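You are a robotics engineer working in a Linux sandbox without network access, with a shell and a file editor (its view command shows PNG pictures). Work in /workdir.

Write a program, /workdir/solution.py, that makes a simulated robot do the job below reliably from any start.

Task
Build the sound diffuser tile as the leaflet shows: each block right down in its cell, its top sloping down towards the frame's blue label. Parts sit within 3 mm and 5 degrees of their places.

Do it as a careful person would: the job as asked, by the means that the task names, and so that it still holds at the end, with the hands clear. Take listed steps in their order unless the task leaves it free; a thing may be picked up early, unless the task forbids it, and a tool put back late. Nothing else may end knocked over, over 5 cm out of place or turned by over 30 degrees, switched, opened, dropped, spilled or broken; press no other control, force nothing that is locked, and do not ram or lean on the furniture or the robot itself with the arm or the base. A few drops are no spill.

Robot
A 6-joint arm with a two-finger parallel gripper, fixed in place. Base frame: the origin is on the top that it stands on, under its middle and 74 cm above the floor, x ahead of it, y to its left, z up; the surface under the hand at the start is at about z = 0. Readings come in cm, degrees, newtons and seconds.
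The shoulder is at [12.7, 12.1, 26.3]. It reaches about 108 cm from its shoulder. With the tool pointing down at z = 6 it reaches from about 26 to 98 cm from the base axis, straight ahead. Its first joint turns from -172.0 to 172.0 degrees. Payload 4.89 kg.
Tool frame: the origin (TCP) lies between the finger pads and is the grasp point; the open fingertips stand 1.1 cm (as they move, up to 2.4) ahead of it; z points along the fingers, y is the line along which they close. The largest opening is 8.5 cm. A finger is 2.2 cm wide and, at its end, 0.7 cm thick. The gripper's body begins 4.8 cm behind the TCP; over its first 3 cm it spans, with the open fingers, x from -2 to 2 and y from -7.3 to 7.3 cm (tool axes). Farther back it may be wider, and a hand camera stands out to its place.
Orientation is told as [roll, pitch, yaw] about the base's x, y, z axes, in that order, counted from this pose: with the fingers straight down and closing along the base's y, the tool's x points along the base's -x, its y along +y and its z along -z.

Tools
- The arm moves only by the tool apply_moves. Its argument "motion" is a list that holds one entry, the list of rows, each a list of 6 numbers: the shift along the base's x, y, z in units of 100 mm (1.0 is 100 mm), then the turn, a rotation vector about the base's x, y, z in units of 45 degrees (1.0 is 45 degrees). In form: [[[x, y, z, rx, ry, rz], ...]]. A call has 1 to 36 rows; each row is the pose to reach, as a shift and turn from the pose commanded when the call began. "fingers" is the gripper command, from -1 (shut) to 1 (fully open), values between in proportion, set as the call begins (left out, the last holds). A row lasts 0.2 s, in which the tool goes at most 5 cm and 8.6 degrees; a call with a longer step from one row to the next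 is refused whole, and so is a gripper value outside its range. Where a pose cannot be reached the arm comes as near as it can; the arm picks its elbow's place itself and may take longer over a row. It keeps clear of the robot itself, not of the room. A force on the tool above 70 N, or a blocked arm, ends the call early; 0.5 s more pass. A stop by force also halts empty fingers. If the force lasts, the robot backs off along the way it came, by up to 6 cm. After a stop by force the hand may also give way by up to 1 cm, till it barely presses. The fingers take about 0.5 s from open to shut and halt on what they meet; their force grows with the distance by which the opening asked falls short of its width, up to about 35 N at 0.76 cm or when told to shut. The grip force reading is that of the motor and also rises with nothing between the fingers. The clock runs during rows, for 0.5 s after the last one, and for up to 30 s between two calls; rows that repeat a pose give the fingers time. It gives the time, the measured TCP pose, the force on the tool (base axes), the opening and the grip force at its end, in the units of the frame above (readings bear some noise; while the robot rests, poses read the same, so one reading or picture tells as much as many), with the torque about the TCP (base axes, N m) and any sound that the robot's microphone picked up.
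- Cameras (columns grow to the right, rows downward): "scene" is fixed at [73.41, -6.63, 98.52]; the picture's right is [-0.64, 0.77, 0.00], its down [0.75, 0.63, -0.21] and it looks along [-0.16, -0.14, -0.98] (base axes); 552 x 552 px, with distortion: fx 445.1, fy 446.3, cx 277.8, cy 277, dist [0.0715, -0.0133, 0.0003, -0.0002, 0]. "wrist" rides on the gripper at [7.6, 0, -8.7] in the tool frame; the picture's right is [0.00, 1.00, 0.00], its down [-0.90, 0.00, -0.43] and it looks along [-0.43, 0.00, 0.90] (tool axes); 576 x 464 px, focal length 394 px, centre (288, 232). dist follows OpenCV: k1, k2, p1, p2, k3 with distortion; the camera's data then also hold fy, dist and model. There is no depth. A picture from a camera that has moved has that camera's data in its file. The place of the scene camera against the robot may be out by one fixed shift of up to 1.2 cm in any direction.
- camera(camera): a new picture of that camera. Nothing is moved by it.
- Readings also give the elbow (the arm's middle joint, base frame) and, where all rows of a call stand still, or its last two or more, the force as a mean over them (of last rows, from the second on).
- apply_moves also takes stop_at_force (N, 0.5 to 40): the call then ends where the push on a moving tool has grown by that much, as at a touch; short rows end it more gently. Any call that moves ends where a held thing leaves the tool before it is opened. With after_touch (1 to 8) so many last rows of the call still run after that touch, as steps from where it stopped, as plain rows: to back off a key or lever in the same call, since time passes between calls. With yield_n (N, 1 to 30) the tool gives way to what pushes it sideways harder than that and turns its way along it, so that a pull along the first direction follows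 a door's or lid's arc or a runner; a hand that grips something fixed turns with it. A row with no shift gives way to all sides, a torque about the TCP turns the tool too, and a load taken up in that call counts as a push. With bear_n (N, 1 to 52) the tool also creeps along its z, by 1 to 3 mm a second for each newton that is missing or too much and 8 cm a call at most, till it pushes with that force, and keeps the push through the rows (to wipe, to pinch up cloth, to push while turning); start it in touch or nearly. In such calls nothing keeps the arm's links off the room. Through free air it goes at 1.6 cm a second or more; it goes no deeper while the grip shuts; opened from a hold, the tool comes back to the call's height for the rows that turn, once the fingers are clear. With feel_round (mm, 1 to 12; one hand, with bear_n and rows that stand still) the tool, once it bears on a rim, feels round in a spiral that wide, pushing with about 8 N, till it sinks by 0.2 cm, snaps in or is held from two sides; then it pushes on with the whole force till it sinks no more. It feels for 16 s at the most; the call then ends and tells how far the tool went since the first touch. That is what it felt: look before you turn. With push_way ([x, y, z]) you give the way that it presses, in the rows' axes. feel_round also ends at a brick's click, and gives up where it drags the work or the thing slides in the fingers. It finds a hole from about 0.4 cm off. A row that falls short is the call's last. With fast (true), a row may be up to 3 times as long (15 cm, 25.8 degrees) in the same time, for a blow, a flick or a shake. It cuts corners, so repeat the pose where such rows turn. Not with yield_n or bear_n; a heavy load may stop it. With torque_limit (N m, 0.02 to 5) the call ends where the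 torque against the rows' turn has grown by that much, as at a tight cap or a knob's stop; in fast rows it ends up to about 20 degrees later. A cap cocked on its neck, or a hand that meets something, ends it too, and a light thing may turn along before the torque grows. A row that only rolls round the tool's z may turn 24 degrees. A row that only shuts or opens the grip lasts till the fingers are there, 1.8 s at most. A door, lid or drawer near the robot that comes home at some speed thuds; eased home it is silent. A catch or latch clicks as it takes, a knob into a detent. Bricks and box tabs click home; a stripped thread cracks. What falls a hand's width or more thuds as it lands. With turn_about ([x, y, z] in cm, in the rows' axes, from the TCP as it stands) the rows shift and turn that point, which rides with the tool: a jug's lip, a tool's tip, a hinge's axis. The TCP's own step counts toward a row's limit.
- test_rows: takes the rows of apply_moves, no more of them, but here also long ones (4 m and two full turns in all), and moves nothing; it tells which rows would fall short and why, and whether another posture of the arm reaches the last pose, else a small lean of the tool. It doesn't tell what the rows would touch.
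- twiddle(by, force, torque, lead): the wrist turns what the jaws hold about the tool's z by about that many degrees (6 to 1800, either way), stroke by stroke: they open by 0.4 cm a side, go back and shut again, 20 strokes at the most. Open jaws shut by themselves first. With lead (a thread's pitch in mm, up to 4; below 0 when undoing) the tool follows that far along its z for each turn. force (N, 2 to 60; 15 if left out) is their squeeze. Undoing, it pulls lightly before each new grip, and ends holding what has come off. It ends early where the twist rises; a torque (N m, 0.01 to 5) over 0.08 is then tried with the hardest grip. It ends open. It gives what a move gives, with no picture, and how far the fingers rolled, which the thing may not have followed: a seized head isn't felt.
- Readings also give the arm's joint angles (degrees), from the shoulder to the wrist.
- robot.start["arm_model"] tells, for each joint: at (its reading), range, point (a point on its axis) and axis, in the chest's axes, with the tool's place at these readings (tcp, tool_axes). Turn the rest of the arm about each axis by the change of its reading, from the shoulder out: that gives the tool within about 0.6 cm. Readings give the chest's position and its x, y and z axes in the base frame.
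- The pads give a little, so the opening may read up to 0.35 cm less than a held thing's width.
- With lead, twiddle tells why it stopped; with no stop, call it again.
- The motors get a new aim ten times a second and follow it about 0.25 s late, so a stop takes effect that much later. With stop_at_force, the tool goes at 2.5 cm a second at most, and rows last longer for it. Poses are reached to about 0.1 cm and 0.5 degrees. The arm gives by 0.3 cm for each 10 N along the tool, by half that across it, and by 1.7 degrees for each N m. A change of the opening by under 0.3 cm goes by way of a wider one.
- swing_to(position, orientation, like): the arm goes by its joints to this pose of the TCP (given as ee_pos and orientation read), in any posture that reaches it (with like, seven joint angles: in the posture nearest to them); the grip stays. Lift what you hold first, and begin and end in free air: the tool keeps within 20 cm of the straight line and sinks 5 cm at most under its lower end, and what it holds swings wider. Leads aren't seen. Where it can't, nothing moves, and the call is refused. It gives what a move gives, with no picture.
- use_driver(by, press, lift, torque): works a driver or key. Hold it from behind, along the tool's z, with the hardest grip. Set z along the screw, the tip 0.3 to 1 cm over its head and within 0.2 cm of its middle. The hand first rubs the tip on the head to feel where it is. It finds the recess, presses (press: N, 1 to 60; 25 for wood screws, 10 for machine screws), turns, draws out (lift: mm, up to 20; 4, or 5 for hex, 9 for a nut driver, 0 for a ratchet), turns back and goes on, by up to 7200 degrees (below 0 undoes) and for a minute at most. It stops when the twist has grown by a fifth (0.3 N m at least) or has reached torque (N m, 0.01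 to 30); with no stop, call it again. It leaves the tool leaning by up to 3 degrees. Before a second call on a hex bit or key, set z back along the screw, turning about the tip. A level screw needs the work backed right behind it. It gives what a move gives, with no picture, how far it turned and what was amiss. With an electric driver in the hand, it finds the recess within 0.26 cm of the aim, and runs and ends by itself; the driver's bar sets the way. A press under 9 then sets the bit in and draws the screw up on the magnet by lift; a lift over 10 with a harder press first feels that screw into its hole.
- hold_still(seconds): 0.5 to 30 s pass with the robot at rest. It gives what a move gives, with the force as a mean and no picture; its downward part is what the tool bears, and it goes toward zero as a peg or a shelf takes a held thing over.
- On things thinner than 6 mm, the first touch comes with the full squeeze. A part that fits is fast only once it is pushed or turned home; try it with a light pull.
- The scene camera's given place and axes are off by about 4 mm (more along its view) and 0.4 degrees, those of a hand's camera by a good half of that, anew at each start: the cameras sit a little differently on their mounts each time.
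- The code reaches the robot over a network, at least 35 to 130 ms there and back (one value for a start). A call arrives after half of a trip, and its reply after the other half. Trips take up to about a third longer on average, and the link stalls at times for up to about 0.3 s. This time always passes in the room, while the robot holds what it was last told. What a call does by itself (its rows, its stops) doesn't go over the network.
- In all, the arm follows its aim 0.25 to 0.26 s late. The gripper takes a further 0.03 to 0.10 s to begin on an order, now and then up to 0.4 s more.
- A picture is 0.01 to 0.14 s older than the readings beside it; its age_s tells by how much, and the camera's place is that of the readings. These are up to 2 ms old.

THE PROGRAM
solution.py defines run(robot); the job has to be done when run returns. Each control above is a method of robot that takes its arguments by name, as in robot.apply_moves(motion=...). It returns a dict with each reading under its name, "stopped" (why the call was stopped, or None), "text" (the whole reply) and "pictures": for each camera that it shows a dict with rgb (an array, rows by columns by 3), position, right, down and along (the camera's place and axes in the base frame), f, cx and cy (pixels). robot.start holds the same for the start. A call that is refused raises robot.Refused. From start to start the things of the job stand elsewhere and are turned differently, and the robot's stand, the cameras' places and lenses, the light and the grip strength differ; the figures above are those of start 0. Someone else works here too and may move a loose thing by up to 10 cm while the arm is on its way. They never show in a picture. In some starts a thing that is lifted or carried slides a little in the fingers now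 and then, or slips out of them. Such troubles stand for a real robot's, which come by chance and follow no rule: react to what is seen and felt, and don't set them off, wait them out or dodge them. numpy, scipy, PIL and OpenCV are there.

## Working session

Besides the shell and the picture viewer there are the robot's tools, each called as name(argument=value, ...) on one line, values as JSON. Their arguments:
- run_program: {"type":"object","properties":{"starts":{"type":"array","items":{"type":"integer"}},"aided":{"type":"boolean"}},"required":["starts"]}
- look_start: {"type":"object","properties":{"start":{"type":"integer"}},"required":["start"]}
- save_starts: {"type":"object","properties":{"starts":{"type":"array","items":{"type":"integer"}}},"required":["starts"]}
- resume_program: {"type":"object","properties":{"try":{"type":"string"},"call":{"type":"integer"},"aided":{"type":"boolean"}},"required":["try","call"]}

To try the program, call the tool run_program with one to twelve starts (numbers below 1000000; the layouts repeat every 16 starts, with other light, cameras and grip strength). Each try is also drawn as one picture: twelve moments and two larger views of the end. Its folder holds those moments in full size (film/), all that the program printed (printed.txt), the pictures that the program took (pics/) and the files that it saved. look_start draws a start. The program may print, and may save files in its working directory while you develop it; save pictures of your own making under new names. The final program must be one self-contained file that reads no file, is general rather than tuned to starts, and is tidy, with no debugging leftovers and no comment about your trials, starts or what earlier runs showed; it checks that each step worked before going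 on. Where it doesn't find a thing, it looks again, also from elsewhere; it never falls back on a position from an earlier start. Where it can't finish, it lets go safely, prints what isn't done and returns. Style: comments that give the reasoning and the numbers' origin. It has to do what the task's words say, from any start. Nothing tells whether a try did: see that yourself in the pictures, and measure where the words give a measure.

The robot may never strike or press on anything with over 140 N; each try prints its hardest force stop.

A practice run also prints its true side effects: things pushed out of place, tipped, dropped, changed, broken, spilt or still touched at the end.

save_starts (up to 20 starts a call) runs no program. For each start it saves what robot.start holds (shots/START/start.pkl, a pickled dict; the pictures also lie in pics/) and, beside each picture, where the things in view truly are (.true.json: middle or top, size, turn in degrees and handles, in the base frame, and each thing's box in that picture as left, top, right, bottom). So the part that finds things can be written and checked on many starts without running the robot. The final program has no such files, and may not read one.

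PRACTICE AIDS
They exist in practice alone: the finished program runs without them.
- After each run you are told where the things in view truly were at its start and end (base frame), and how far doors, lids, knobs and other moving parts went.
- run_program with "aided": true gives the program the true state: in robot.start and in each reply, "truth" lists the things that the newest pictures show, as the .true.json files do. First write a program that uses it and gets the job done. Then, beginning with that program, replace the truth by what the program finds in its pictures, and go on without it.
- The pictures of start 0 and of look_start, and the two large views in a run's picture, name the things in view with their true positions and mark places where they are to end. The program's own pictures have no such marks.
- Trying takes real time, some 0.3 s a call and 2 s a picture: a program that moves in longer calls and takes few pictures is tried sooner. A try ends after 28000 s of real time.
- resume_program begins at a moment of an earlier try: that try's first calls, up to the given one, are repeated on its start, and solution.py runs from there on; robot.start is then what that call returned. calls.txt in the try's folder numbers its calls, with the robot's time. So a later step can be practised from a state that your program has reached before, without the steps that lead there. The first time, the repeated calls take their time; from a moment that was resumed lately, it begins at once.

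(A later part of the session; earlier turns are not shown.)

```bash
cd /workdir && cat src/c_vision.py
```

```text
# ---------------------------------------------------------------------------------------------
# Pictures.

def ramp(value, no, yes):
    return np.clip((value - no) / (yes - no), 0, 1)


def sample(image, pixels, border=cv2.BORDER_CONSTANT):
    """The image's values at pixel positions of any array shape."""
    flat = pixels.reshape(-1, 2).astype(np.float32).clip(-9999, 9999)
    padded = np.pad(flat, ((0, 1024 - len(flat) % 1024), (0, 0))).reshape(-1, 1024, 2)
    values = cv2.remap(image, padded, None, cv2.INTER_LINEAR, borderMode=border)
    return values.reshape((-1,) + image.shape[2:])[:len(flat)].reshape(pixels.shape[:-1] + image.shape[2:])


class Camera:
    """What is learnt about a camera: how it truly sits, and what colour the bench has in it."""

    def __init__(self, shift):
        self.spread = np.array([shift] * 3 + [0.4] * 3)  # how far its given pose may be off
        self.error = np.zeros(6)
        self.wood = None


class View:
    """One picture, undistorted, with its pose and a map of each colour that the job knows."""

    def __init__(self, picture, camera, tool, opening, on_hand):
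        self.camera, self.on_hand = camera, on_hand
        self.given = pose_of_axes(picture["position"], picture["right"], picture["down"], picture["along"])
        self.tool = self.given @ inverse(CAMERA_ON_TOOL) if on_hand else tool
        # OpenCV counts from the first pixel's middle, the camera's data from its corner.
        self.lens = np.array([[picture["f"], 0, picture["cx"] - 0.5],
                              [0, picture.get("fy", picture["f"]), picture["cy"] - 0.5], [0, 0, 1]])
        image = np.asarray(picture["rgb"], np.float32)
        if picture.get("dist") is not None:
            image = cv2.undistort(image, self.lens, np.asarray(picture["dist"], float))
        self.image = cv2.GaussianBlur(image, (0, 0), 0.7)
        self.open = self._unhidden(opening) * (image.max(2) > 0)
        self.colour = {name: share * self.open for name, share in self._colours().items()}

    def _unhidden(self, opening):
        """One where the robot doesn't stand in the camera's way."""
        hidden = np.zeros(self.image.shape[:2], np.uint8)
        if self.on_hand:
            hidden = self.outline(put(self.tool, np.array(finger_solids(opening)).reshape(-1, 3)).reshape(-1, 8, 3), 5)
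        else:
            _, balls, radii = arm_shape(self.tool[None])
            hand = put(self.tool, hand_points(round(opening))[::5])
            centres, radii = np.vstack([balls[0], hand]), np.r_[radii + 2.5, np.full(len(hand), 2.2)]
            depths = put(inverse(self.given), centres)[:, 2]
            for pixel, radius, depth in zip(self.project(centres), radii, depths):
                if depth > radius:
                    cv2.circle(hidden, tuple(int(p) for p in pixel), int(radius * self.lens[0, 0] / depth), 1, -1)
        hidden[:3] = hidden[-3:] = hidden[:, :3] = hidden[:, -3:] = 1
        return (1 - hidden).astype(np.float32)

    def _colours(self):
        """Colours are judged by log ratios against the bench's wood, so that light and cast drop out."""
        logs = np.log(self.image + 4)
        tone = np.dstack([logs[..., 0] - logs[..., 1], logs[..., 1] - logs[..., 2], logs[..., 1]])
        woody = (abs(tone[..., 0] - 0.3) < 0.22) & (abs(tone[..., 1] - 0.55) < 0.25) & (tone[..., 2] > 4.1)
        if self.camera.wood is None or woody.mean() > 0.3:
            self.camera.wood = np.median(tone[woody], 0) if woody.any() else np.array([0.27, 0.45, 4.85])
        red, warm, light = np.moveaxis((tone - self.camera.wood).astype(np.float32), 2, 0)
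        # Wood, white and black lie on one line of these ratios; teal and red lie to either side.
        aside = red - 0.55 * np.minimum(warm, 0.15)
        # Shade is lit by the wood around it and so looks warmer.
        warmth = warm + 0.2 * light
        plain = ramp(abs(aside), 0.24, 0.14)
        blue = ramp(warm, -0.62, -0.78)
        return {"yellow": ramp(warmth, 0.17, 0.33) * ramp(abs(red - 0.1), 0.35, 0.25) * ramp(light, -1.9, -1.5),
                "teal": ramp(aside, -0.16, -0.3) * ramp(warm, -0.62, -0.5) * ramp(light, -2.4, -2.0),
                "white": ramp(warmth, -0.09, -0.19) * plain * ramp(light, -1.45, -1.1) * (1 - blue),
                "red": ramp(aside, 0.18, 0.32) * ramp(warmth, 0.25, 0.1),
                "blue": blue,
                "paper": ramp(warm, -0.23, -0.28) * plain * ramp(light, -0.7, -0.4) * (1 - blue),
                "dark": ramp(light, -0.85, -1.2) * ramp(warmth, -0.2, -0.35) * ramp(abs(aside), 0.3, 0.2) * (1 - blue),
                "wood": ramp(abs(warmth), 0.22, 0.14) * plain * ramp(light, -1.2, -0.8)}

    def blank(self, solid):
        """Leaves out the pixels of a thing that has since been taken away."""
        rest = 1 - self.outline([solid], 2)
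        for image in (self.open, *self.colour.values()):
            image *= rest

    def share(self, colours):
        """The map of pixels that have any of these colours, or with "not" in front, none of them."""
        first, *names = ["", *colours.split()][colours.startswith("not "):]
        share = np.max([self.colour[name] for name in names], 0)
        return self.open - share if first else share

    def pose(self, error=None):
        error = self.camera.error if error is None else error
        return self.given @ pose(error[:3], error[3:])

    def project(self, points, error=None):
        """Pixels of points; those behind the camera land far outside the picture."""
        camera = self.pose(error)
        local = (points - camera[:3, 3]) @ (camera[:3, :3] @ self.lens.T)
        return np.where(local[..., 2:] > 0.5, local[..., :2] / np.maximum(local[..., 2:], 0.5), -5000)

    def outline(self, solids, grown=0):
        """A mask of the pixels that these solids cover."""
        mask = np.zeros(self.image.shape[:2], np.uint8)
        for solid in solids:
            pixels = self.project(solid)
            if pixels.min() <= -5000 and len(solid) == 8:
                pixels = self.project(skin(solid, 3.0))
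            pixels = pixels[pixels.min(1) > -5000]
            if len(pixels) > 2:
                cv2.fillConvexPoly(mask, cv2.convexHull(pixels.clip(-9999, 9999).round().astype(np.int32)), 1)
        return cv2.dilate(mask, np.ones((2 * grown + 1,) * 2, np.uint8))

    def nearest_edges(self, pixels, normals, reach, darkening):
        """How far along each normal the likeliest edge lies, and its contrast per pixel."""
        steps = np.arange(-reach - 2, reach + 3)
        line = pixels[:, None] + steps[:, None] * normals[:, None]
        sideways = normals[:, None, ::-1] * (1, -1)
        profile = sum(sample(self.image, line + side * sideways, cv2.BORDER_REPLICATE) for side in (-1.5, 0, 1.5)) / 3
        slope = (profile[:, 2:] - profile[:, :-2]) / 2
        contrast = np.where(darkening[:, None], np.maximum(-slope.sum(2), 0) / np.sqrt(3), np.linalg.norm(slope, axis=2))
        before, here, after = contrast[:, :-2], contrast[:, 1:-1], contrast[:, 2:]
        merit = np.where((here >= before) & (here > after), here * np.exp(-0.5 * (steps[2:-2] / reach) ** 2), 0)
        best = np.arange(len(pixels)), merit.argmax(1)
        before, here, after = before[best], here[best], after[best]
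        within_pixel = 0.5 * (before - after) / np.minimum(before - 2 * here + after, -1e-6)
        return steps[2:-2][best[1]] + within_pixel, np.where(merit[best] > 0, here, 0)


# ---------------------------------------------------------------------------------------------
# Fitting shapes to pictures: by colours for a wide search, then by edges for the last half millimetre.

ON_BENCH = np.array([1, 1, 0, 0, 0, 1])  # the ways in which a thing that rests on the bench can differ


def climb(score, where, pivot, spread, rounds=7, count=150):
    """The best-scoring pose near the given one, by random trials that close in on it."""
    mean, spread = np.zeros(6), np.asarray(spread, float)
    for _ in range(rounds):
        trials = mean + RANDOM.normal(size=(count, 6)) * spread
        trials[0] = mean
        scores = score(varied(where, trials, pivot))
        best = trials[np.argsort(-scores)[:count // 8]]
        mean, spread = best.mean(0), 0.75 * best.std(0) + 0.3 * spread
    return varied(where, best[0], pivot), scores.max()


def agreement(views, marks, poses):
    """For each pose and view, how well marks (point, colour) agree with it: -1 to 1, 0 if unseen."""
    total = np.zeros((len(poses), len(views)))
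    for colour in {colour for _, colour in marks}:
        points = put(poses, [point for point, its in marks if its == colour])
        for k, view in enumerate(views):
            total[:, k] += sample(2 * view.share(colour) - view.open, view.project(points)).sum(1)
    return total / len(marks)


def find_marks(views, marks, anchor, colour):
    """The flat pose that fits the marks best. Poses are tried that put the anchor, a point of the
    thing, on a patch of its rare colour."""
    seeds = []
    for view in views:
        pixels = np.argwhere(view.share(colour) > 0.6)[:, ::-1]
        camera = view.pose()
        rays = np.c_[pixels, np.ones(len(pixels))] @ inverse(view.lens).T @ camera[:3, :3].T
        rays = rays[rays[:, 2] < -0.2]
        seeds.append(camera[:2, 3] + rays[:, :2] / rays[:, 2:] * (anchor[2] - camera[2, 3]))
    seeds = np.unique(np.round(np.concatenate(seeds)), axis=0)
    if not len(seeds):
        return None, 0
    seeds = RANDOM.permutation(seeds)[:1200]
    yaws = np.arange(0, 360, 6.0)
    poses = (flat_pose(seeds[:, :1], seeds[:, 1:], yaws) @ pose((-anchor[0], -anchor[1], 0))).reshape(-1, 4, 4)

    def score(trials):
        return agreement(views, marks, trials).sum(1)

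    tops = poses[np.argsort(-score(poses))[:6]]
    where, _ = max((climb(score, top, top @ pose(anchor), ON_BENCH * (0.8, 0.8, 0, 0, 0, 4)) for top in tops),
                   key=lambda result: result[1])
    return where, agreement(views, marks, where[None]).max()


def fit_edges(views, edges, where, pivot, spread, visible, reaches=(4, 3, 2, 2), calibrate=False):
    """Moves a shape till its edges lie on those of the pictures. Gives the pose and the share of
    the visible edge points that found an edge. With calibrate, the camera's error is fitted too."""
    points, directions, darkening = edges
    camera = views[0].camera
    prior = np.r_[np.zeros(6), np.zeros(6) if calibrate else camera.error]
    scale = np.r_[spread, camera.spread * calibrate]
    state, free = np.r_[np.zeros(6), camera.error], np.flatnonzero(scale)

    def misses(trial):
        world = put(varied(where, trial[:6], pivot), points)
        return np.concatenate([(view.project(world[chosen], trial[6:]) * normals).sum(1) - offsets
                               for view, chosen, normals, offsets in found])

    for reach in reaches:
        now, found, expected = varied(where, state[:6], pivot), [], 0
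        world = put(now, points)
        for view in views:
            pixels = view.project(world, state[6:])
            chosen = np.flatnonzero((sample(view.open, pixels) > 0.99) & visible(view, now, world))
            ahead = view.project(put(now, points[chosen] + 0.1 * directions[chosen]), state[6:])
            normals = unit(ahead - pixels[chosen])[:, ::-1] * (1, -1)
            shifts, contrast = view.nearest_edges(pixels[chosen], normals, reach, darkening[chosen])
            clear = contrast > 2.5  # above the cameras' grain
            # Blur spreads a bright rim half a pixel into the dark beside it.
            offsets = (pixels[chosen] * normals).sum(1) + shifts - 0.5 * darkening[chosen]
            found.append((view, chosen[clear], normals[clear], offsets[clear]))
            expected += len(chosen)
        if expected < 20:
            return where, 0.0
        for _ in range(3):
            miss = misses(state)
            slopes = np.column_stack([(misses(state + 1e-3 * np.eye(12)[k]) - miss) / 1e-3 for k in free])
            # Neighbouring points err alike, so each counts as good to 1 px only; strays fade out.
            weights = 1 / (1 + (miss / (0.25 * reach)) ** 2)
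            state[free] -= np.linalg.solve(slopes.T * weights @ slopes + np.diag(scale[free] ** -2.0),
                                           slopes.T @ (weights * miss) + (state - prior)[free] / scale[free] ** 2)
    if calibrate:
        camera.error = state[6:]
    # An edge is met within 0.8 px, or from close by within the 0.3 mm by which edges are rounded.
    slack = max(0.8, 0.03 * views[0].lens[0, 0] / np.linalg.norm(views[0].pose()[:3, 3] - world.mean(0)))
    return varied(where, state[:6], pivot), np.exp(-0.5 * (misses(state) / slack) ** 2).sum() / expected


def in_sight(view, points, solids, margin=0.2):
    eye, seen = view.pose()[:3, 3], np.ones(len(points), bool)
    for solid in solids:
        seen &= ~hides(solid, points, eye, margin)
    return seen


@lru_cache
def block_edges(kind):
    shape = block_shape(kind)
    points, directions = along_lines(shape[EDGES[:, 0]], shape[EDGES[:, 1]])
    return points, directions, np.zeros(len(points), bool)


def freedom(kind, where):
    """How a fit may vary a block's pose: one that lies flat on the bench stays so."""
    flat = np.sort(abs(put(where, block_shape(kind))[:, 2]))[3] < 0.05
    return np.array([0.3, 0.3, 0.3, 3, 3, 3]) * (ON_BENCH if flat else 1)


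class BlockFit:
    """Compares a block with pictures, leaving out what other solids hide or might be taken for it."""

    def __init__(self, kind, views, near, solids, lookalikes):
        self.kind, self.views, self.solids, self.shape = kind, views, solids, block_shape(kind)
        self.counts, self.sums = [], []
        for view in views:
            eye = view.pose()[:3, 3]
            cloud = near + lattice(*[(-3, 0, 3)] * 3)
            fronts = [solid for solid in solids if hides(solid, cloud, eye, 0).any()
                      and np.linalg.norm(solid.mean(0) - eye) < np.linalg.norm(near - eye)]
            counts = view.open * (1 - view.outline(fronts + lookalikes, 1))
            self.counts.append(counts)
            self.sums.append(np.cumsum((2 * view.colour[kind] - 1) * counts, 1, dtype=np.float32))

    def cover(self, poses):
        """Pixels of the block's colour within its outline, less the others there. The sum over the
        outline's area is taken along its border (Green's theorem), for many poses at once."""
        total, steps = 0, (np.arange(8)[:, None] + 0.5) / 8
        for view, sums in zip(self.views, self.sums):
            pixels = view.project(put(poses, self.shape))
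            first, second = (pixels[:, FACES[:, k + 2]] - pixels[:, FACES[:, k]] for k in (0, 1))
            border = (first[..., 0] * second[..., 1] > first[..., 1] * second[..., 0]) @ FACE_EDGES
            a, b = pixels[:, EDGES[:, 0], None], pixels[:, EDGES[:, 1], None]
            means = sample(sums, a + steps * (b - a) - (0.5, 0), cv2.BORDER_REPLICATE).mean(2)
            total = total + (border * means * (b - a)[..., 0, 1]).sum(1) * (pixels.min((1, 2)) > -5000)
        return total

    def fill(self, where):
        """The share of the outline that has the block's colour, and the share that can be seen."""
        coloured = counted = 0.0
        seen = []
        for view, counts in zip(self.views, self.counts):
            inside = view.outline([put(where, self.shape)]) * counts
            coloured, counted = coloured + (inside * view.colour[self.kind]).sum(), counted + inside.sum()
            seen.append(sample(counts, view.project(put(where, skin(self.shape, 1.5)))).mean())
        return coloured / max(counted, 1), max(seen)

    def polish(self, where, pivot, spread, reaches=(4, 3, 2, 2)):
        """The pose that fits the edges, and a quality from 0 to 1."""
        def visible(view, now, points):
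            return in_sight(view, points, self.solids) & in_sight(view, points, [put(now, self.shape)], -0.01)

        close = [view for view in self.views if view.on_hand] or self.views
        where, support = fit_edges(close, block_edges(self.kind), where, pivot, spread, visible, reaches)
        # In shade, a pale block takes the colour of the wood; then its edges have to speak for it.
        return where, max((support + self.fill(where)[0]) / 2, 0.8 * support)

    def best_of(self, starts, spread, pivot=None, reaches=(4, 3, 2, 2)):
        """Of several starting poses, the one that fits best once it is polished, with its quality."""
        results = [self.polish(start, self.middle(start) if pivot is None else pivot, spread, reaches) for start in starts]
        covers = self.cover(np.array([where for where, _ in results]))
        # A pose that leaves some of the colour outside its outline may still meet all its edges.
        return results[np.argmax([quality for _, quality in results] + 0.5 * covers / max(abs(covers).max(), 1))]

    def middle(self, where):
        return pose(put(where, self.shape).mean(0))

    def _search(self, starts, spread):
        climbed = sorted((climb(self.cover, start, self.middle(start), spread) for start in starts),
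                         key=lambda result: -result[1])
        return self.best_of([where for where, _ in climbed[:6]], spread, reaches=(6, 4, 3, 2, 2))

    def resting(self, near, faces):
        """The best pose on one of these faces. Each quarter turn gets its own trial, as they differ
        only by the slope."""
        starts, offsets = [], np.arange(-2, 2.1, 0.8)
        x, y, yaw = lattice(near[0] + offsets, near[1] + offsets, np.arange(0, 360, 10)).T
        for face in faces:
            poses = flat_pose(x, y, yaw) @ resting_poses(self.kind)[face]
            covers = self.cover(poses)
            quarters = (yaw - yaw[covers.argmax()] + 45) % 360 // 90
            starts += [poses[np.where(quarters == k, covers, -np.inf).argmax()] for k in range(4)]
        return self._search(starts, ON_BENCH * (0.5, 0.5, 0, 0, 0, 5))

    def leaning(self, near):
        """The best pose of any kind, for a block that has come down on other things."""
        turns = Rotation.random(6000, RANDOM).as_rotvec(degrees=True)
        poses = pose(near + RANDOM.normal(size=turns.shape), turns) @ pose(-self.shape.mean(0))
        spread = np.array([0.8, 0.8, 0.8, 12, 12, 12])
        tops = poses[np.argsort(-self.cover(poses))[:12]]
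        where, _ = max((climb(self.cover, top, self.middle(top), spread, 12) for top in tops), key=lambda r: r[1])
        # Poses that are alike but for the slope.
        alike = Rotation.create_group("O" if self.kind == "yellow" else "D4").as_rotvec(degrees=True)
        middle = self.shape.mean(0)
        where, quality = self._search(where @ pose(middle, alike) @ pose(-middle), spread / 2)
        points = put(where, skin(self.shape, 0.8))
        gap = min(distance_to(solid, points).min() for solid in self.solids)
        return where, quality * (-1.5 < gap < 0.5 and points[:, 2].min() > -0.5)  # it can't float

    def any_pose(self, near):
        """Upright if that fits well, else lying, else leaning. The freer fits have to do better, as
        they can mimic the others."""
        where, quality = self.resting(near, [0])
        for handicap, fit in ((0.03, lambda: self.resting(near, range(1, 6))), (0.06, lambda: self.leaning(near))):
            if quality < 0.82:
                other, its_quality = fit()
                if its_quality > quality + handicap:
                    where, quality = other, its_quality
        return where, quality

    def in_fingers(self, where, tool):
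        """The pose of a held block. It may have slid along the pads, by its weight or by a push, and
        swung a little. Its gloss spoils its colour from so close, so only edges guide the search."""
        pads, spread = tool @ pose((0, 0, 1.2)), np.array([0.3, 0.08, 0.3, 0.5, 3, 0.5])
        kept, quality = self.polish(where, pads, spread)
        slides = RANDOM.normal(size=(150, 6)) * (0.2, 0, 0, 0, 5, 0)
        ways = unit(UP * RANDOM.random((150, 1)) - tool[2, :3] * (1, 0, 1) * RANDOM.random((150, 1)))
        slides[:, :3] += ways * RANDOM.uniform(-1, 3, (150, 1))
        slid, its_quality = self.best_of(varied(where, slides, pads), spread, pads, (10, 6, 4, 2, 2))
        return (slid, its_quality) if its_quality > quality + 0.03 else (kept, quality)


def bench_top(views, leaflet):
    """Points of the bench, a centimetre apart: the convex hull of the largest patch of wood."""
    x, y = np.arange(-70, 71), np.arange(-62, 17)
    points = put(leaflet, lattice(x, y, [0]))
    wood = sum(sample(2 * view.colour["wood"] - view.open, view.project(points)) for view in views)
    wood = cv2.morphologyEx((wood > 0.3).astype(np.uint8).reshape(len(x), len(y)), cv2.MORPH_OPEN, np.ones((3, 3)))
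    patches, _ = cv2.findContours(wood, cv2.RETR_EXTERNAL, cv2.CHAIN_APPROX_SIMPLE)
    if not patches:
        raise Setback("the bench can't be made out")
    return points[cv2.fillConvexPoly(0 * wood, cv2.convexHull(max(patches, key=cv2.contourArea)), 1).ravel() > 0]


def find_clutter(views, top, known):
    """Boxes round whatever else stands on the bench: places where no view looks through to its wood."""
    points = top + 5 * UP  # shadows lie lower, and so do things that only the fingertips could meet
    hidden = seen = 0
    for view in views:
        counts = view.open * view.outline([top]) * (1 - view.outline(known, 4))
        hidden = hidden + sample(counts * (1 - view.colour["wood"]), view.project(points))
        seen = seen + sample(counts, view.project(points))
    apart = np.all([distance_to(solid, top + UP) > 2.5 for solid in known], 0)
    squares, hits = np.unique(top[apart & (hidden > np.maximum(0.8 * seen, 0.8)), :2] // 3 * 3, axis=0, return_counts=True)
    return [box((x, x + 3), (y, y + 3), (0, 12)) for x, y in squares[hits > 1]]


def colour_spots(kind, views, points, known):
    """Those points, best first, around which the views agree on the kind's colour."""
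    ball = np.vstack([np.eye(3), -np.eye(3)]) * 1.3
    shares, seen = [], []
    for view in views:
        counts = view.open * (1 - view.outline(known, 1))
        pixels = view.project(points[:, None] + ball)
        shares.append(sample(view.colour[kind] * counts, pixels).mean(1))
        seen.append(sample(counts, pixels).mean(1))
    # One view alone can't tell how far off a patch of colour is.
    votes = np.sum(shares, 0) / np.maximum(np.sum(seen, 0), min(len(views), 2)) + 0.02 * np.sum(shares, 0)
    spots = []
    while len(spots) < 6 and votes.max() > 0.45:
        nearby = np.linalg.norm(points - points[votes.argmax()], axis=1)
        spots.append(points[(nearby < 3) & (votes > 0.9 * votes.max())].mean(0))
        votes[nearby < 4.5] = 0
    return spots


def find_leaflet(views):
    """Looks for what any such leaflet shows: a map of coloured cells in a brown border, on a sheet
    of white paper that stands on wood. Places are told along and up the sheet."""
    def ring(x, y):
        return [point for side in (-1, 1) for point in [*lattice([side * x], np.linspace(-y, y, 5)),
                                                        *lattice(np.linspace(-x, x, 6), [side * y])]]

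    marks = [(on_map(cell) + offset, "yellow teal red dark") for cell in CELLS for offset in lattice(*[(-0.7, 0.7)] * 2)]
    marks += [(MAP_MIDDLE + point, "not paper") for point in ring(6.3, 4.7)]
    marks += [(MAP_MIDDLE + point, "paper") for point in ring(7.6, 5.75)]
    marks += [((0, 15) + point, "paper") for point in ring(20.3, 14.4)]
    marks += [((0, 15) + point, "not paper") for point in ring(21.8, 15.8)]
    marks = [(on_sheet(*point), colour) for point, colour in marks]
    return find_marks(views, marks, on_sheet(*MAP_MIDDLE), "yellow teal red")


def read_map(views, leaflet):
    """The kind of block for each cell that gets one, or None if a cell can't be made out."""
    plan = {}
    for cell in CELLS:
        points = put(leaflet, [on_sheet(*point) for point in on_map(cell) + lattice(*[(-0.4, 0, 0.4)] * 2)])
        shares = {name: sum(sample(view.colour[name], view.project(points)).mean() for view in views)
                  for name in [*HEIGHT, "dark"]}
        shares["white"] -= shares["dark"]  # printed black is no darker than a white block's shaded side
        second, best = sorted(shares, key=shares.get)[-2:]
        seen = sum(sample(view.open, view.project(points)).mean() for view in views)
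        if shares[best] - shares[second] < 0.4 * max(seen, 1):
            return None
        if best != "dark":
            plan[cell] = best
    return plan


def tile_marks(placed):
    """What the frame shows with these cells filled."""
    marks = [((along, -FRAME_Y + LABEL_WIDTH / 2, RIM), "blue") for along in np.linspace(-5.3, 5.3, 12)]
    marks += [((along, side * (FRAME_Y - WALL / 2), RIM), "wood") for along in (-9, -7, 7, 9) for side in (-1, 1)]
    marks += [((side * (FRAME_X - WALL / 2), along, RIM), "wood") for along in (-6, -2, 2, 6) for side in (-1, 1)]
    for cell in CELLS:
        height, colour = (HEIGHT[placed[cell]] - 0.5, placed[cell]) if cell in placed else (0.7, "dark")
        marks += [(point, colour) for point in put(cell_pose(cell), lattice((-0.9, 0.9), (-0.9, 0.9), (height,)))]
    return marks


def tile_agreement(views, frame, placed):
    return agreement(views, tile_marks(placed), frame[None]).max()


def fit_tile(views, frame, placed, solids, spread, reaches=(6, 4, 3, 2, 2), calibrate=False):
    """Fits the frame by the rims of its empty cells, its outline, its label and the blocks in it."""
    def ring(corners, **spacing):
        return along_lines(corners, np.roll(corners, -1, axis=0), **spacing)

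    rim = box((-CELL / 2, CELL / 2), (-CELL / 2, CELL / 2), (RIM - FLOOR,) * 2)[:4]
    label = box((-LABEL_X, LABEL_X), (-FRAME_Y, LABEL_WIDTH - FRAME_Y), (RIM,) * 2)[:4]
    parts = [ring(put(cell_pose(cell), rim), spacing=0.55, end_gap=0.6) for cell in CELLS if cell not in placed]
    rims = sum(len(points) for points, _ in parts)
    parts += [ring(FRAME_SHAPE[4:], spacing=0.6), ring(label, end_gap=0.25)]
    parts += [(put(cell_pose(cell), block_edges(kind)[0][::2]), block_edges(kind)[1][::2]) for cell, kind in placed.items()]
    points, directions = (np.concatenate(column) for column in zip(*parts))
    on_rim = np.arange(len(points)) < rims
    above_rim = points[:, 2] > RIM - 0.01
    points[on_rim & (abs(points[:, :2]) < (FRAME_X - 1.5, FRAME_Y - 1.5)).all(1), 2] = DIVIDER

    def visible(view, now, world):
        own = [put(now @ cell_pose(cell), block_shape(kind)) for cell, kind in placed.items()]
        # Where a cell's wall shows as a thin strip, its upper and lower edges blur into one.
        pixels = view.project(world)
        normals = unit(view.project(put(now, points + 0.1 * directions)) - pixels)[:, ::-1] * (1, -1)
        wall = ((view.project(world - (RIM - FLOOR) * UP) - pixels) * normals).sum(1)
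        blurred = on_rim & (wall > 0) & (wall < 5)
        return above_rim & ~blurred & in_sight(view, world, solids) & in_sight(view, world, own, -0.01)

    return fit_edges(views, (points, directions, on_rim), frame, frame, spread, visible, reaches, calibrate)
```

```bash
cd /workdir && cat src/d_arm.py src/e_plan.py
```

```text
# ---------------------------------------------------------------------------------------------
# Driving the robot.

class Arm:
    def __init__(self, robot):
        self.robot = robot
        self.cameras = {"scene": Camera(0.9), "wrist": Camera(0.3)}
        self._read(robot.start)
        self.squeezing = False
        # Rows count from the pose last commanded, which no reading gives. After a push it lies some
        # millimetres off the measured one, so it is taken as a running mean of readings in free air.
        self.aim, self.readings = self.tool, 1

    def _read(self, reply):
        turn = Rotation.from_euler("xyz", reply["orientation"], degrees=True).as_rotvec(degrees=True)
        self.tool = pose(reply["ee_pos"], turn) @ TOOL_DOWN
        self.opening = reply["gripper_width"]
        self.force = np.array(reply.get("mean force", reply["contact_force"]))
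        self.reply = reply

    def follow(self, path, opening=None, **options):
        """Runs the tool through these poses and lets it settle. False if it didn't get there."""
        path = np.array([*path, path[-1]])
        if opening is not None:
            options["fingers"] = float(np.clip(2 * opening / FULL_OPENING - 1, -1, 1))
            self.squeezing = opening == 0
        # Twenty rows turn by under 180 degrees, so their rotation vectors stay unambiguous.
        for part in np.array_split(path, (len(path) + 19) // 20):
            rows = np.hstack([(part - self.aim)[:, :3, 3] / 10, turn_of(part @ inverse(self.aim)) / 45])
            try:
                reply = self.robot.apply_moves(motion=[rows.tolist()], **options)
            except self.robot.Refused as refusal:
                raise Setback(f"a move was refused ({refusal})") from refusal
            self._read(reply)
            self.aim = part[-1]
            if reply["stopped"] or "bear_n" in options or gap_between(self.tool, self.aim) > 1.2:
                self.aim, self.readings = self.tool, 0
                return False
        if np.linalg.norm(self.force) < 2:
            self.readings += 1
            self.aim = between(self.aim, self.tool, 1 / self.readings)
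        return True

    def go(self, goal, step=3.0, **options):
        return self.follow(straight(self.aim, goal, step), **options)

    def grip(self, opening):
        self.follow([self.aim], opening)

    def look(self, name="wrist"):
        picture = self.robot.camera(camera=name)["pictures"][name]
        return View(picture, self.cameras[name], self.tool, self.opening, name == "wrist")


# ---------------------------------------------------------------------------------------------
# Planning.

SAFE_HEIGHT = 14.0  # above a block wherever it may have been put, and the bench's other things
HOVER = 8.0  # how far short of a grip the hand stops to look; the whole block is then in view
MOST_TILT = 65  # of the fingers from the vertical; beyond it the wrist comes down among the things
WIDE_PLAY, NARROW_PLAY = 1.0, 0.5  # between each open finger and the block

Grip = namedtuple("Grip", "pose width cost play", defaults=(0, WIDE_PLAY))  # the tool's pose in the block's own axes
Move = namedtuple("Move", "block grip goal cell")  # without a cell, the goal is a place on the bench


def room(tools, points, solids):
    """The least distance that the arm and these points of the hand keep from the solids and the bench."""
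    tools = np.reshape(tools, (-1, 4, 4))
    if not reachable(tools).all():
        return -np.inf
    _, balls, radii = arm_shape(tools)
    least = 4.0  # more makes no difference
    for cloud, size in ((put(tools, points), 0), (balls, radii)):
        from_post = np.linalg.norm(cloud[..., :2] - POST, axis=-1) - POST_RADIUS
        least = min(least, (np.minimum(cloud[..., 2], from_post) - size).min())
        low, high = cloud.min(1) - np.max(size) - least, cloud.max(1) + np.max(size) + least
        for solid in solids:
            near = ((low < solid.max(0)) & (high > solid.min(0))).all(1)
            if near.any():
                least = min(least, (distance_to(solid, cloud[near]) - size).min())
    return least


def way_out(tool, points, height, swings=(0, 4, 10)):
    """The pose above this one at which the points are that high. It is drawn in if the arm can't
    reach it, and swung aside if the arm would meet the post."""
    rise = max(0, height - put(tool, points)[:, 2].min())
    inwards = unit((SHOULDER - tool[:3, 3]) * (1, 1, 0))
    options = [varied(pose(rise * UP + inset * inwards) @ tool, np.r_[0, 0, 0, swing * UP], pose(SHOULDER))
               for inset in (0, 3, 7, 15) for swing in swings]
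    margin = min(0.3, room(tool, points, []) - 0.3)
    return next((option for option in options if room(straight(tool, option), points, []) > margin), options[0])


def route(start, goal, points, solids):
    """A clear path that goes up, across and down, or None."""
    margin = min(1.2, room(start, points, solids), room(goal, points, solids)) - 0.3
    for height, swings in itertools.product(SAFE_HEIGHT + np.array([1, 4, 9, 16, 25]), ((0, 4, 10), (10, 20))):
        first, last = way_out(start, points, height, swings), way_out(goal, points, height, swings)
        if reachable(np.array([first, last])).all():
            up, across, down = straight(start, first), by_joints(first, last), straight(last, goal)
            if (put(across, points)[..., 2].min() > SAFE_HEIGHT and room(across, points, solids) > max(margin, 0.5)
                    and room([*up, *down], points, solids) > margin):
                return np.concatenate([up, across, down])
    return None


def viewpoints(target, distance, side, now, points, solids):
    """Clear tool poses from which the hand camera sees the target, best those from the given side."""
    yaw, lean, farther = lattice(np.arange(0, 360, 15), (-30, -15, 0, 12, 24), (1, 1.3)).T
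    tools = flat_pose(0, 0, yaw) @ pose(turn=np.outer(lean, (0, 1, 0))) @ TOOL_DOWN
    cameras = tools @ CAMERA_ON_TOOL
    rays = cameras[:, :3, :3] @ unit(np.array([0, -0.12, 1]))  # the fingers hide the picture's lower part
    eyes = target - distance * farther[:, None] * rays
    tools = pose(eyes - cameras[:, :3, 3]) @ tools
    turning = abs(arm_shape(tools)[0] - arm_shape(now[None])[0]).max(1)
    cost = np.degrees(np.arccos((-rays @ unit(side)).clip(-1, 1))) + 0.03 * turning + 0.15 * abs(lean) + 40 * farther
    for k in sorted(np.flatnonzero(reachable(tools, 4)), key=cost.__getitem__):
        if (put(tools[k], points)[:, 2].min() > max(SAFE_HEIGHT, distance / 2) and room(tools[k], points, solids) > 3
                and not any(hides(solid, np.array([target - 5 * rays[k]]), eyes[k], 0) for solid in solids)):
            yield tools[k]


@lru_cache
def grips(kind):
    """Ways to hold a block. Best are the two sides beside the slope, which are equally high. A grip
    across the corners is the last resort for a block that is hard to get at."""
    height, found = HEIGHT[kind], []
    # A point on the block's axis, how far the fingertips reach beyond it, the tilts for it and a cost.
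    holds = ((height - 1.6, 1.0, (0, 180), 0),
             (height - 0.75, 1.0, (0, 180), 5),  # ends 0.35 cm above a neighbour that is one size shorter
             (height / 2, 1.0, (0, 180), 12),
             (0.8, 1.0, (90, 180), 15),  # by the foot, for a block that is upside down
             (height / 2, -0.8, (60, 120), 25))  # above the frame's rim, for a block that lies against it
    for around, tilt, (level, reach, (least, most), cost) in itertools.product(range(0, 360, 45), range(-165, 181, 15), holds):
        width, extra = {90: (4.5, 0), 0: (4.5, 20)}.get(around % 180, (6.3, 100))
        if least <= abs(tilt) <= most and not (extra and cost == 5) and not (width > 5 and abs(tilt) > 60):
            at = pose(level * UP, around * UP) @ pose(turn=(0, tilt, 0)) @ TOOL_DOWN
            grip = Grip(at @ pose((0, 0, reach - fingertip(width))), width, cost + extra)
            if distance_to(block_shape(kind), put(grip.pose, hand_points(width + 1))).min() > 0.3:
                found.append(grip)
    return found


def plain_grips(kind):
    """The two shallow grips from straight above, which suit every cell."""
    return [grip for grip in grips(kind) if grip.cost == 5 and tilt_of(grip.pose) < 1]


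def tilt_of(tool):
    return np.degrees(np.arccos(np.clip(-tool[2, 2], -1, 1)))


def backed_off(tool, distance):
    return tool @ pose(np.multiply.outer(distance, -UP))


def has_room(where, grip, play, solids, margin):
    """Whether the hand can come to a block at that pose, and leave with it or without it."""
    tool = where @ grip.pose
    empty, loaded = backed_off(tool, np.linspace(0, HOVER, 5)), raised(tool, np.linspace(0, 4, 3))
    return (tilt_of(tool) < MOST_TILT and reachable(np.concatenate([empty, loaded]), 10 * min(margin, 0.25)).all()
            and room(loaded, hand_points(grip.width), solids) > min(margin, 0.25)
            and room(empty, hand_points(grip.width + 2 * play), solids) > margin)


class Bench:
    """What the robot knows of its surroundings, and what it can do there."""

    def __init__(self):
        self.leaflet = self.frame = None
        self.plan, self.placed = {}, {}  # the kind of block for each cell, and in each cell
        self.loose, self.clutter, self.views = [], [], []
        self.caprice = 0  # random cost, so that a way that has failed isn't taken again and again

    @property
    def furniture(self):
        return [PLATE, *put(self.leaflet, [RISER_SHAPE, SHEET_SHAPE, WALL_SHAPE, *NEIGHBOUR_SHAPES])]

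    def blocks(self, *without):
        """All blocks but these loose ones and the ones in these cells."""
        seated = [Block(kind, self.frame @ cell_pose(cell)) for cell, kind in self.placed.items() if cell not in without]
        return seated + [block for block in self.loose if block not in without]

    def solids(self, *without):
        return self.furniture + [put(self.frame, FRAME_SHAPE)] + [block.solid for block in self.blocks(*without)]

    def open_cells(self):
        """The cells still to be filled, in the leaflet's order."""
        return [cell for kind in HEIGHT for cell in self.plan if self.plan[cell] == kind and cell not in self.placed]

    @property
    def due(self):
        return self.plan[self.open_cells()[0]]

    def remove(self, block):
        self.loose.remove(block)
        for view in self.views:
            view.blank(block.solid)

    def block_fit(self, kind, views, near, without=None):
        lookalikes = [block.solid for block in self.blocks(without) if block.kind == kind]
        return BlockFit(kind, views, near, self.solids(without), lookalikes + [put(self.leaflet, SHEET_SHAPE)])

    def is_seated(self, cell, views):
        """Whether the views show the cell's block right down and sloping the right way. A block
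        that is counted as placed stays so where taller ones hide it."""
        seat, kind = self.frame @ cell_pose(cell), self.plan[cell]
        fit = self.block_fit(kind, views, Block(kind, seat).middle, cell)
        where, quality = fit.best_of(quarter_turns(seat), np.array([0.05, 0.05, 0.3, 2, 2, 1]), seat)
        note("seat", cell, quality, fit.fill(seat), (inverse(seat) @ where)[:3, 3], angle_between(where, seat), np.array([fit.polish(t, seat, np.array([0.05, 0.05, 0.3, 2, 2, 1]))[1] for t in quarter_turns(seat)]))
        return (quality > 0.6 and in_place(where, seat)) or (cell in self.placed and fit.fill(seat)[1] < 0.6)

    def find_blocks(self):
        """Finds the loose blocks and the clutter in the survey's views. Gives the kinds still missing."""
        self.loose = []
        wanted = [self.plan[cell] for cell in self.open_cells()]
        area = bench_top(self.views, self.leaflet)
        # White comes last, as other things look like it. Fallen blocks are sought, and poor fits
        # taken, only if some are missing.
        for fallen, kind in itertools.product((False, True), ("red", "teal", "yellow", "white")):
            if kind not in wanted:
                continue
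            heights = np.arange(SIDE / 2, 12, 1.5) if fallen else [HEIGHT[kind] / 2]
            points = np.concatenate([area + height * UP for height in heights])
            on_tile = distance_to(put(self.frame, FRAME_SHAPE), points * (1, 1, 0)) < 1
            points = points[((points[:, 2] < 6) | on_tile) & np.all([distance_to(solid, points) > 1 for solid in self.solids()], 0)]
            known = [put(self.leaflet, SHEET_SHAPE)] + [block.solid for block in self.blocks()]
            found = []
            for spot in colour_spots(kind, self.views, points, known):
                if all(distance_to(block.solid, spot) > 0.5 for block in self.loose):
                    fit = self.block_fit(kind, self.views, spot)
                    where, quality = fit.any_pose(spot) if fallen else fit.resting(spot, [0])
                    note("   cand", kind, fallen, Block(kind, where).middle, where[2, 2], quality, fit.fill(where))
                    if quality > (0.66 if fallen else 0.76):
                        found.append((quality, Block(kind, where, self.views)))
                        self.loose.append(found[-1][1])
            for _, block in sorted(found, key=lambda result: -result[0]):
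                if kind in wanted:
                    wanted.remove(kind)
                else:
                    self.loose.remove(block)
        # A block that slipped out over its cell may have dropped right in.
        for block, cell in itertools.product(list(self.loose), self.open_cells()):
            if block.kind == self.plan[cell] and in_place(block.pose, self.frame @ cell_pose(cell)):
                self.loose.remove(block)
                self.placed[cell] = block.kind
        self.clutter = find_clutter(self.views, area, self.solids())
        return wanted

    def free_spots(self, block):
        """Places on bare wood, with room all round for the hand; the nearest come first."""
        spots = put(self.leaflet, lattice(np.arange(-45, 46, 3), np.arange(-48, -11, 3), [0]))
        reach = np.linalg.norm(spots[:, :2] - SHOULDER[:2], axis=1)
        gaps = np.min([distance_to(solid, spots + UP) for solid in self.solids(block)], 0)
        patches = (spots[:, None] + lattice(*[np.arange(-6, 7, 2)] * 2, [0])).reshape(-1, 3)
        wood = seen = 0
        for view in self.views:
            visible = in_sight(view, patches, self.solids(), 0.5)
            wood = wood + visible * sample(view.colour["wood"], view.project(patches))
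            seen = seen + visible * sample(view.open, view.project(patches))
        bare = (wood > 0.6 * np.maximum(seen, 1)).reshape(len(spots), -1).mean(1) > 0.95
        cost = np.linalg.norm(spots - block.middle, axis=1) + np.linalg.norm(spots - self.frame[:3, 3], axis=1) - 4 * gaps.clip(0, 10)
        cost += self.caprice * RANDOM.random(len(spots))
        return [spots[k] for k in np.argsort(cost) if bare[k] and gaps[k] > 6.5 and 38 < reach[k] < 82]

    def ways_to_take(self, block, tight=False, without=()):
        """The grips that can be had on a block where it is, best first. From above the camera sees
        the block's lit top. A tight grip ignores the clutter, whose boxes are coarse."""
        def cost(grip):
            tool = block.pose @ grip.pose
            return grip.cost + 1.5 * tilt_of(tool) + 0.4 * tilt_of(tool @ CAMERA_ON_TOOL) + self.caprice * RANDOM.random()

        clutter, play, margin = ([], NARROW_PLAY, 0.15) if tight else (self.clutter, WIDE_PLAY, 0.5)
        solids = self.solids(block, *without) + clutter
        return (grip._replace(play=play) for grip in sorted(grips(block.kind), key=cost)
                if has_room(block.pose, grip, play, solids, margin))

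    def fits_cell(self, kind, grip, goal, solids, margin=0.25):
        """Whether a block that is held so can be lowered into its cell; the push has to be nearly along the fingers."""
        shaft = put(raised(goal, np.array([2.0, 5.0, 8.0])), skin(block_shape(kind), 1.2))
        return (grip.width < 5 and tilt_of(goal @ grip.pose) < 32
                and min(distance_to(solid, shaft).min() for solid in solids) > margin
                and has_room(goal, grip, NARROW_PLAY, solids, margin))

    def move_to_cell(self, block, ways, margin=0.25):
        for grip in ways:
            for cell in self.open_cells():
                goal = self.frame @ cell_pose(cell)
                if self.plan[cell] == block.kind and self.fits_cell(block.kind, grip, goal, self.solids(block), margin):
                    return Move(block, grip, goal, cell)
        return None

    def move_aside(self, block, ways, keep_clear=()):
        """A move that stands the block up at a free spot, where it can be gripped anew from straight
        above. Failing that, a fallen block is laid on a side, so that the next move can stand it up."""
        solids, ways = self.solids(block) + self.clutter + list(keep_clear), list(ways)
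        spots = [spot for spot in self.free_spots(block) if all(distance_to(solid, spot + UP) > 6.5 for solid in keep_clear)]
        upright, _, *sides = resting_poses(block.kind)
        for rest in [upright] + sides * bool(block.pose[2, 2] < 0.9):
            if rest is upright:
                enough, next_grips = all, plain_grips(block.kind)
            else:
                enough, next_grips = any, [grip for grip in grips(block.kind) if grip.cost in (0, 20)
                                           and max(tilt_of(grip.pose), tilt_of(rest @ grip.pose)) < 50]
            fitting = [grip for grip in ways if tilt_of(rest @ grip.pose) < MOST_TILT]
            for grip, spot in itertools.product(fitting[:12], spots[:10]):
                goals = flat_pose(spot[0], spot[1], np.arange(0, 360, 20.0)) @ rest
                turning = abs(arm_shape(goals @ grip.pose)[0] - arm_shape((block.pose @ grip.pose)[None])[0]).sum(1)
                for goal in goals[np.argsort(turning)]:
                    if has_room(goal, grip, WIDE_PLAY, solids, 0.5) and enough(
                            has_room(goal, next_grip, WIDE_PLAY, solids, 0.7) for next_grip in next_grips):
                        return Move(block, grip, goal, None)
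        return None

    def useful_moves(self):
        """Best first: clear the tile of whatever has fallen on it; set in a block of the kind that is
        due; bring one to where it can be gripped for that; clear away its neighbours. None where a
        move isn't possible."""
        due = sorted((block for block in self.loose if block.kind == self.due),
                     key=lambda block: gap_between(block.pose, self.frame) + self.caprice * RANDOM.random())
        on_tile = [block for block in self.loose
                   if distance_to(put(self.frame, FRAME_SHAPE), skin(block.solid, 1.0) * (1, 1, 0)).min() < -0.5]
        for block, tight in itertools.product(on_tile, (False, True)):
            yield self.move_aside(block, self.ways_to_take(block, tight))
        for tight, choose, block in itertools.product((False, True), (self.move_to_cell, self.move_aside), due):
            yield choose(block, self.ways_to_take(block, tight))
        for block in on_tile + due:
            for grip in itertools.islice(self.ways_to_take(block, True, self.loose), 6):
                for other, tight in itertools.product(self.loose, (False, True)):
                    if other is not block and not has_room(block.pose, grip, grip.play, [other.solid], 0.15):
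                        yield self.move_aside(other, self.ways_to_take(other, tight), [block.solid, other.solid])

    def next_move(self):
        move = next(filter(None, self.useful_moves()), None)
        if not move:
            raise Setback(f"no {self.due} block can be gripped")
        return move

    def frame_has_room(self, frame):
        """Whether every open cell could be filled from straight above with the frame at that pose."""
        return all(any(self.fits_cell(self.plan[cell], grip, frame @ cell_pose(cell), self.furniture)
                       for grip in plain_grips(self.plan[cell]))
                   for cell in self.open_cells())

    def better_frame_pose(self):
        """The nearest pose of the frame that has room, with 0.4 cm to spare towards the leaflet."""
        changes = lattice((0, -2, 2), np.arange(-12, 0, 0.5), [0], [0], [0], (0, -8, 8, -16, 16))
        cost = np.linalg.norm(changes[:, :2], axis=1) + 0.04 * abs(changes[:, 5])
        pivot = flat_pose(*self.frame[:2, 3], yaw_of(self.leaflet))
        for change in changes[np.argsort(cost)]:
            if self.frame_has_room(varied(self.frame, change, pivot)):
                goal = varied(self.frame, change - (0, 0.4, 0, 0, 0, 0), pivot)
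                if self.frame_has_room(goal):
                    return goal
        raise Setback("there is no room for the hand over the frame")

    def wall_grip(self, goal):
        """A tool pose in the frame's axes that pinches its outer wall at an empty cell, as far
        ahead in the way of the pull as may be."""
        solids = self.furniture + [block.solid for block in self.blocks()]
        options = []
        for (row, column), flip in itertools.product(CELLS, (0, 180)):
            x, y = cell_pose((row, column))[:2, 3]
            if (row, column) not in self.placed:
                if row in (0, ROWS - 1):
                    options.append(flat_pose(x, np.sign(y) * (FRAME_Y - WALL / 2), flip))
                if column in (0, COLUMNS - 1):
                    options.append(flat_pose(np.sign(x) * (FRAME_X - WALL / 2), y, 90 + flip))
        pull = (inverse(self.frame) @ goal)[:3, 3]
        for option in sorted(options, key=lambda option: -unit(option[:3, 3]) @ pull):
            grip = raised(option @ TOOL_DOWN, FLOOR + 0.45 + fingertip(WALL))
            tools = np.concatenate([raised(frame @ grip, np.linspace(0, HOVER, 5)) for frame in (self.frame, goal)])
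            if reachable(tools, 2.5).all() and room(tools, hand_points(3.0), solids) > 0.6:
                return grip
        raise Setback("the frame can't be gripped")
```

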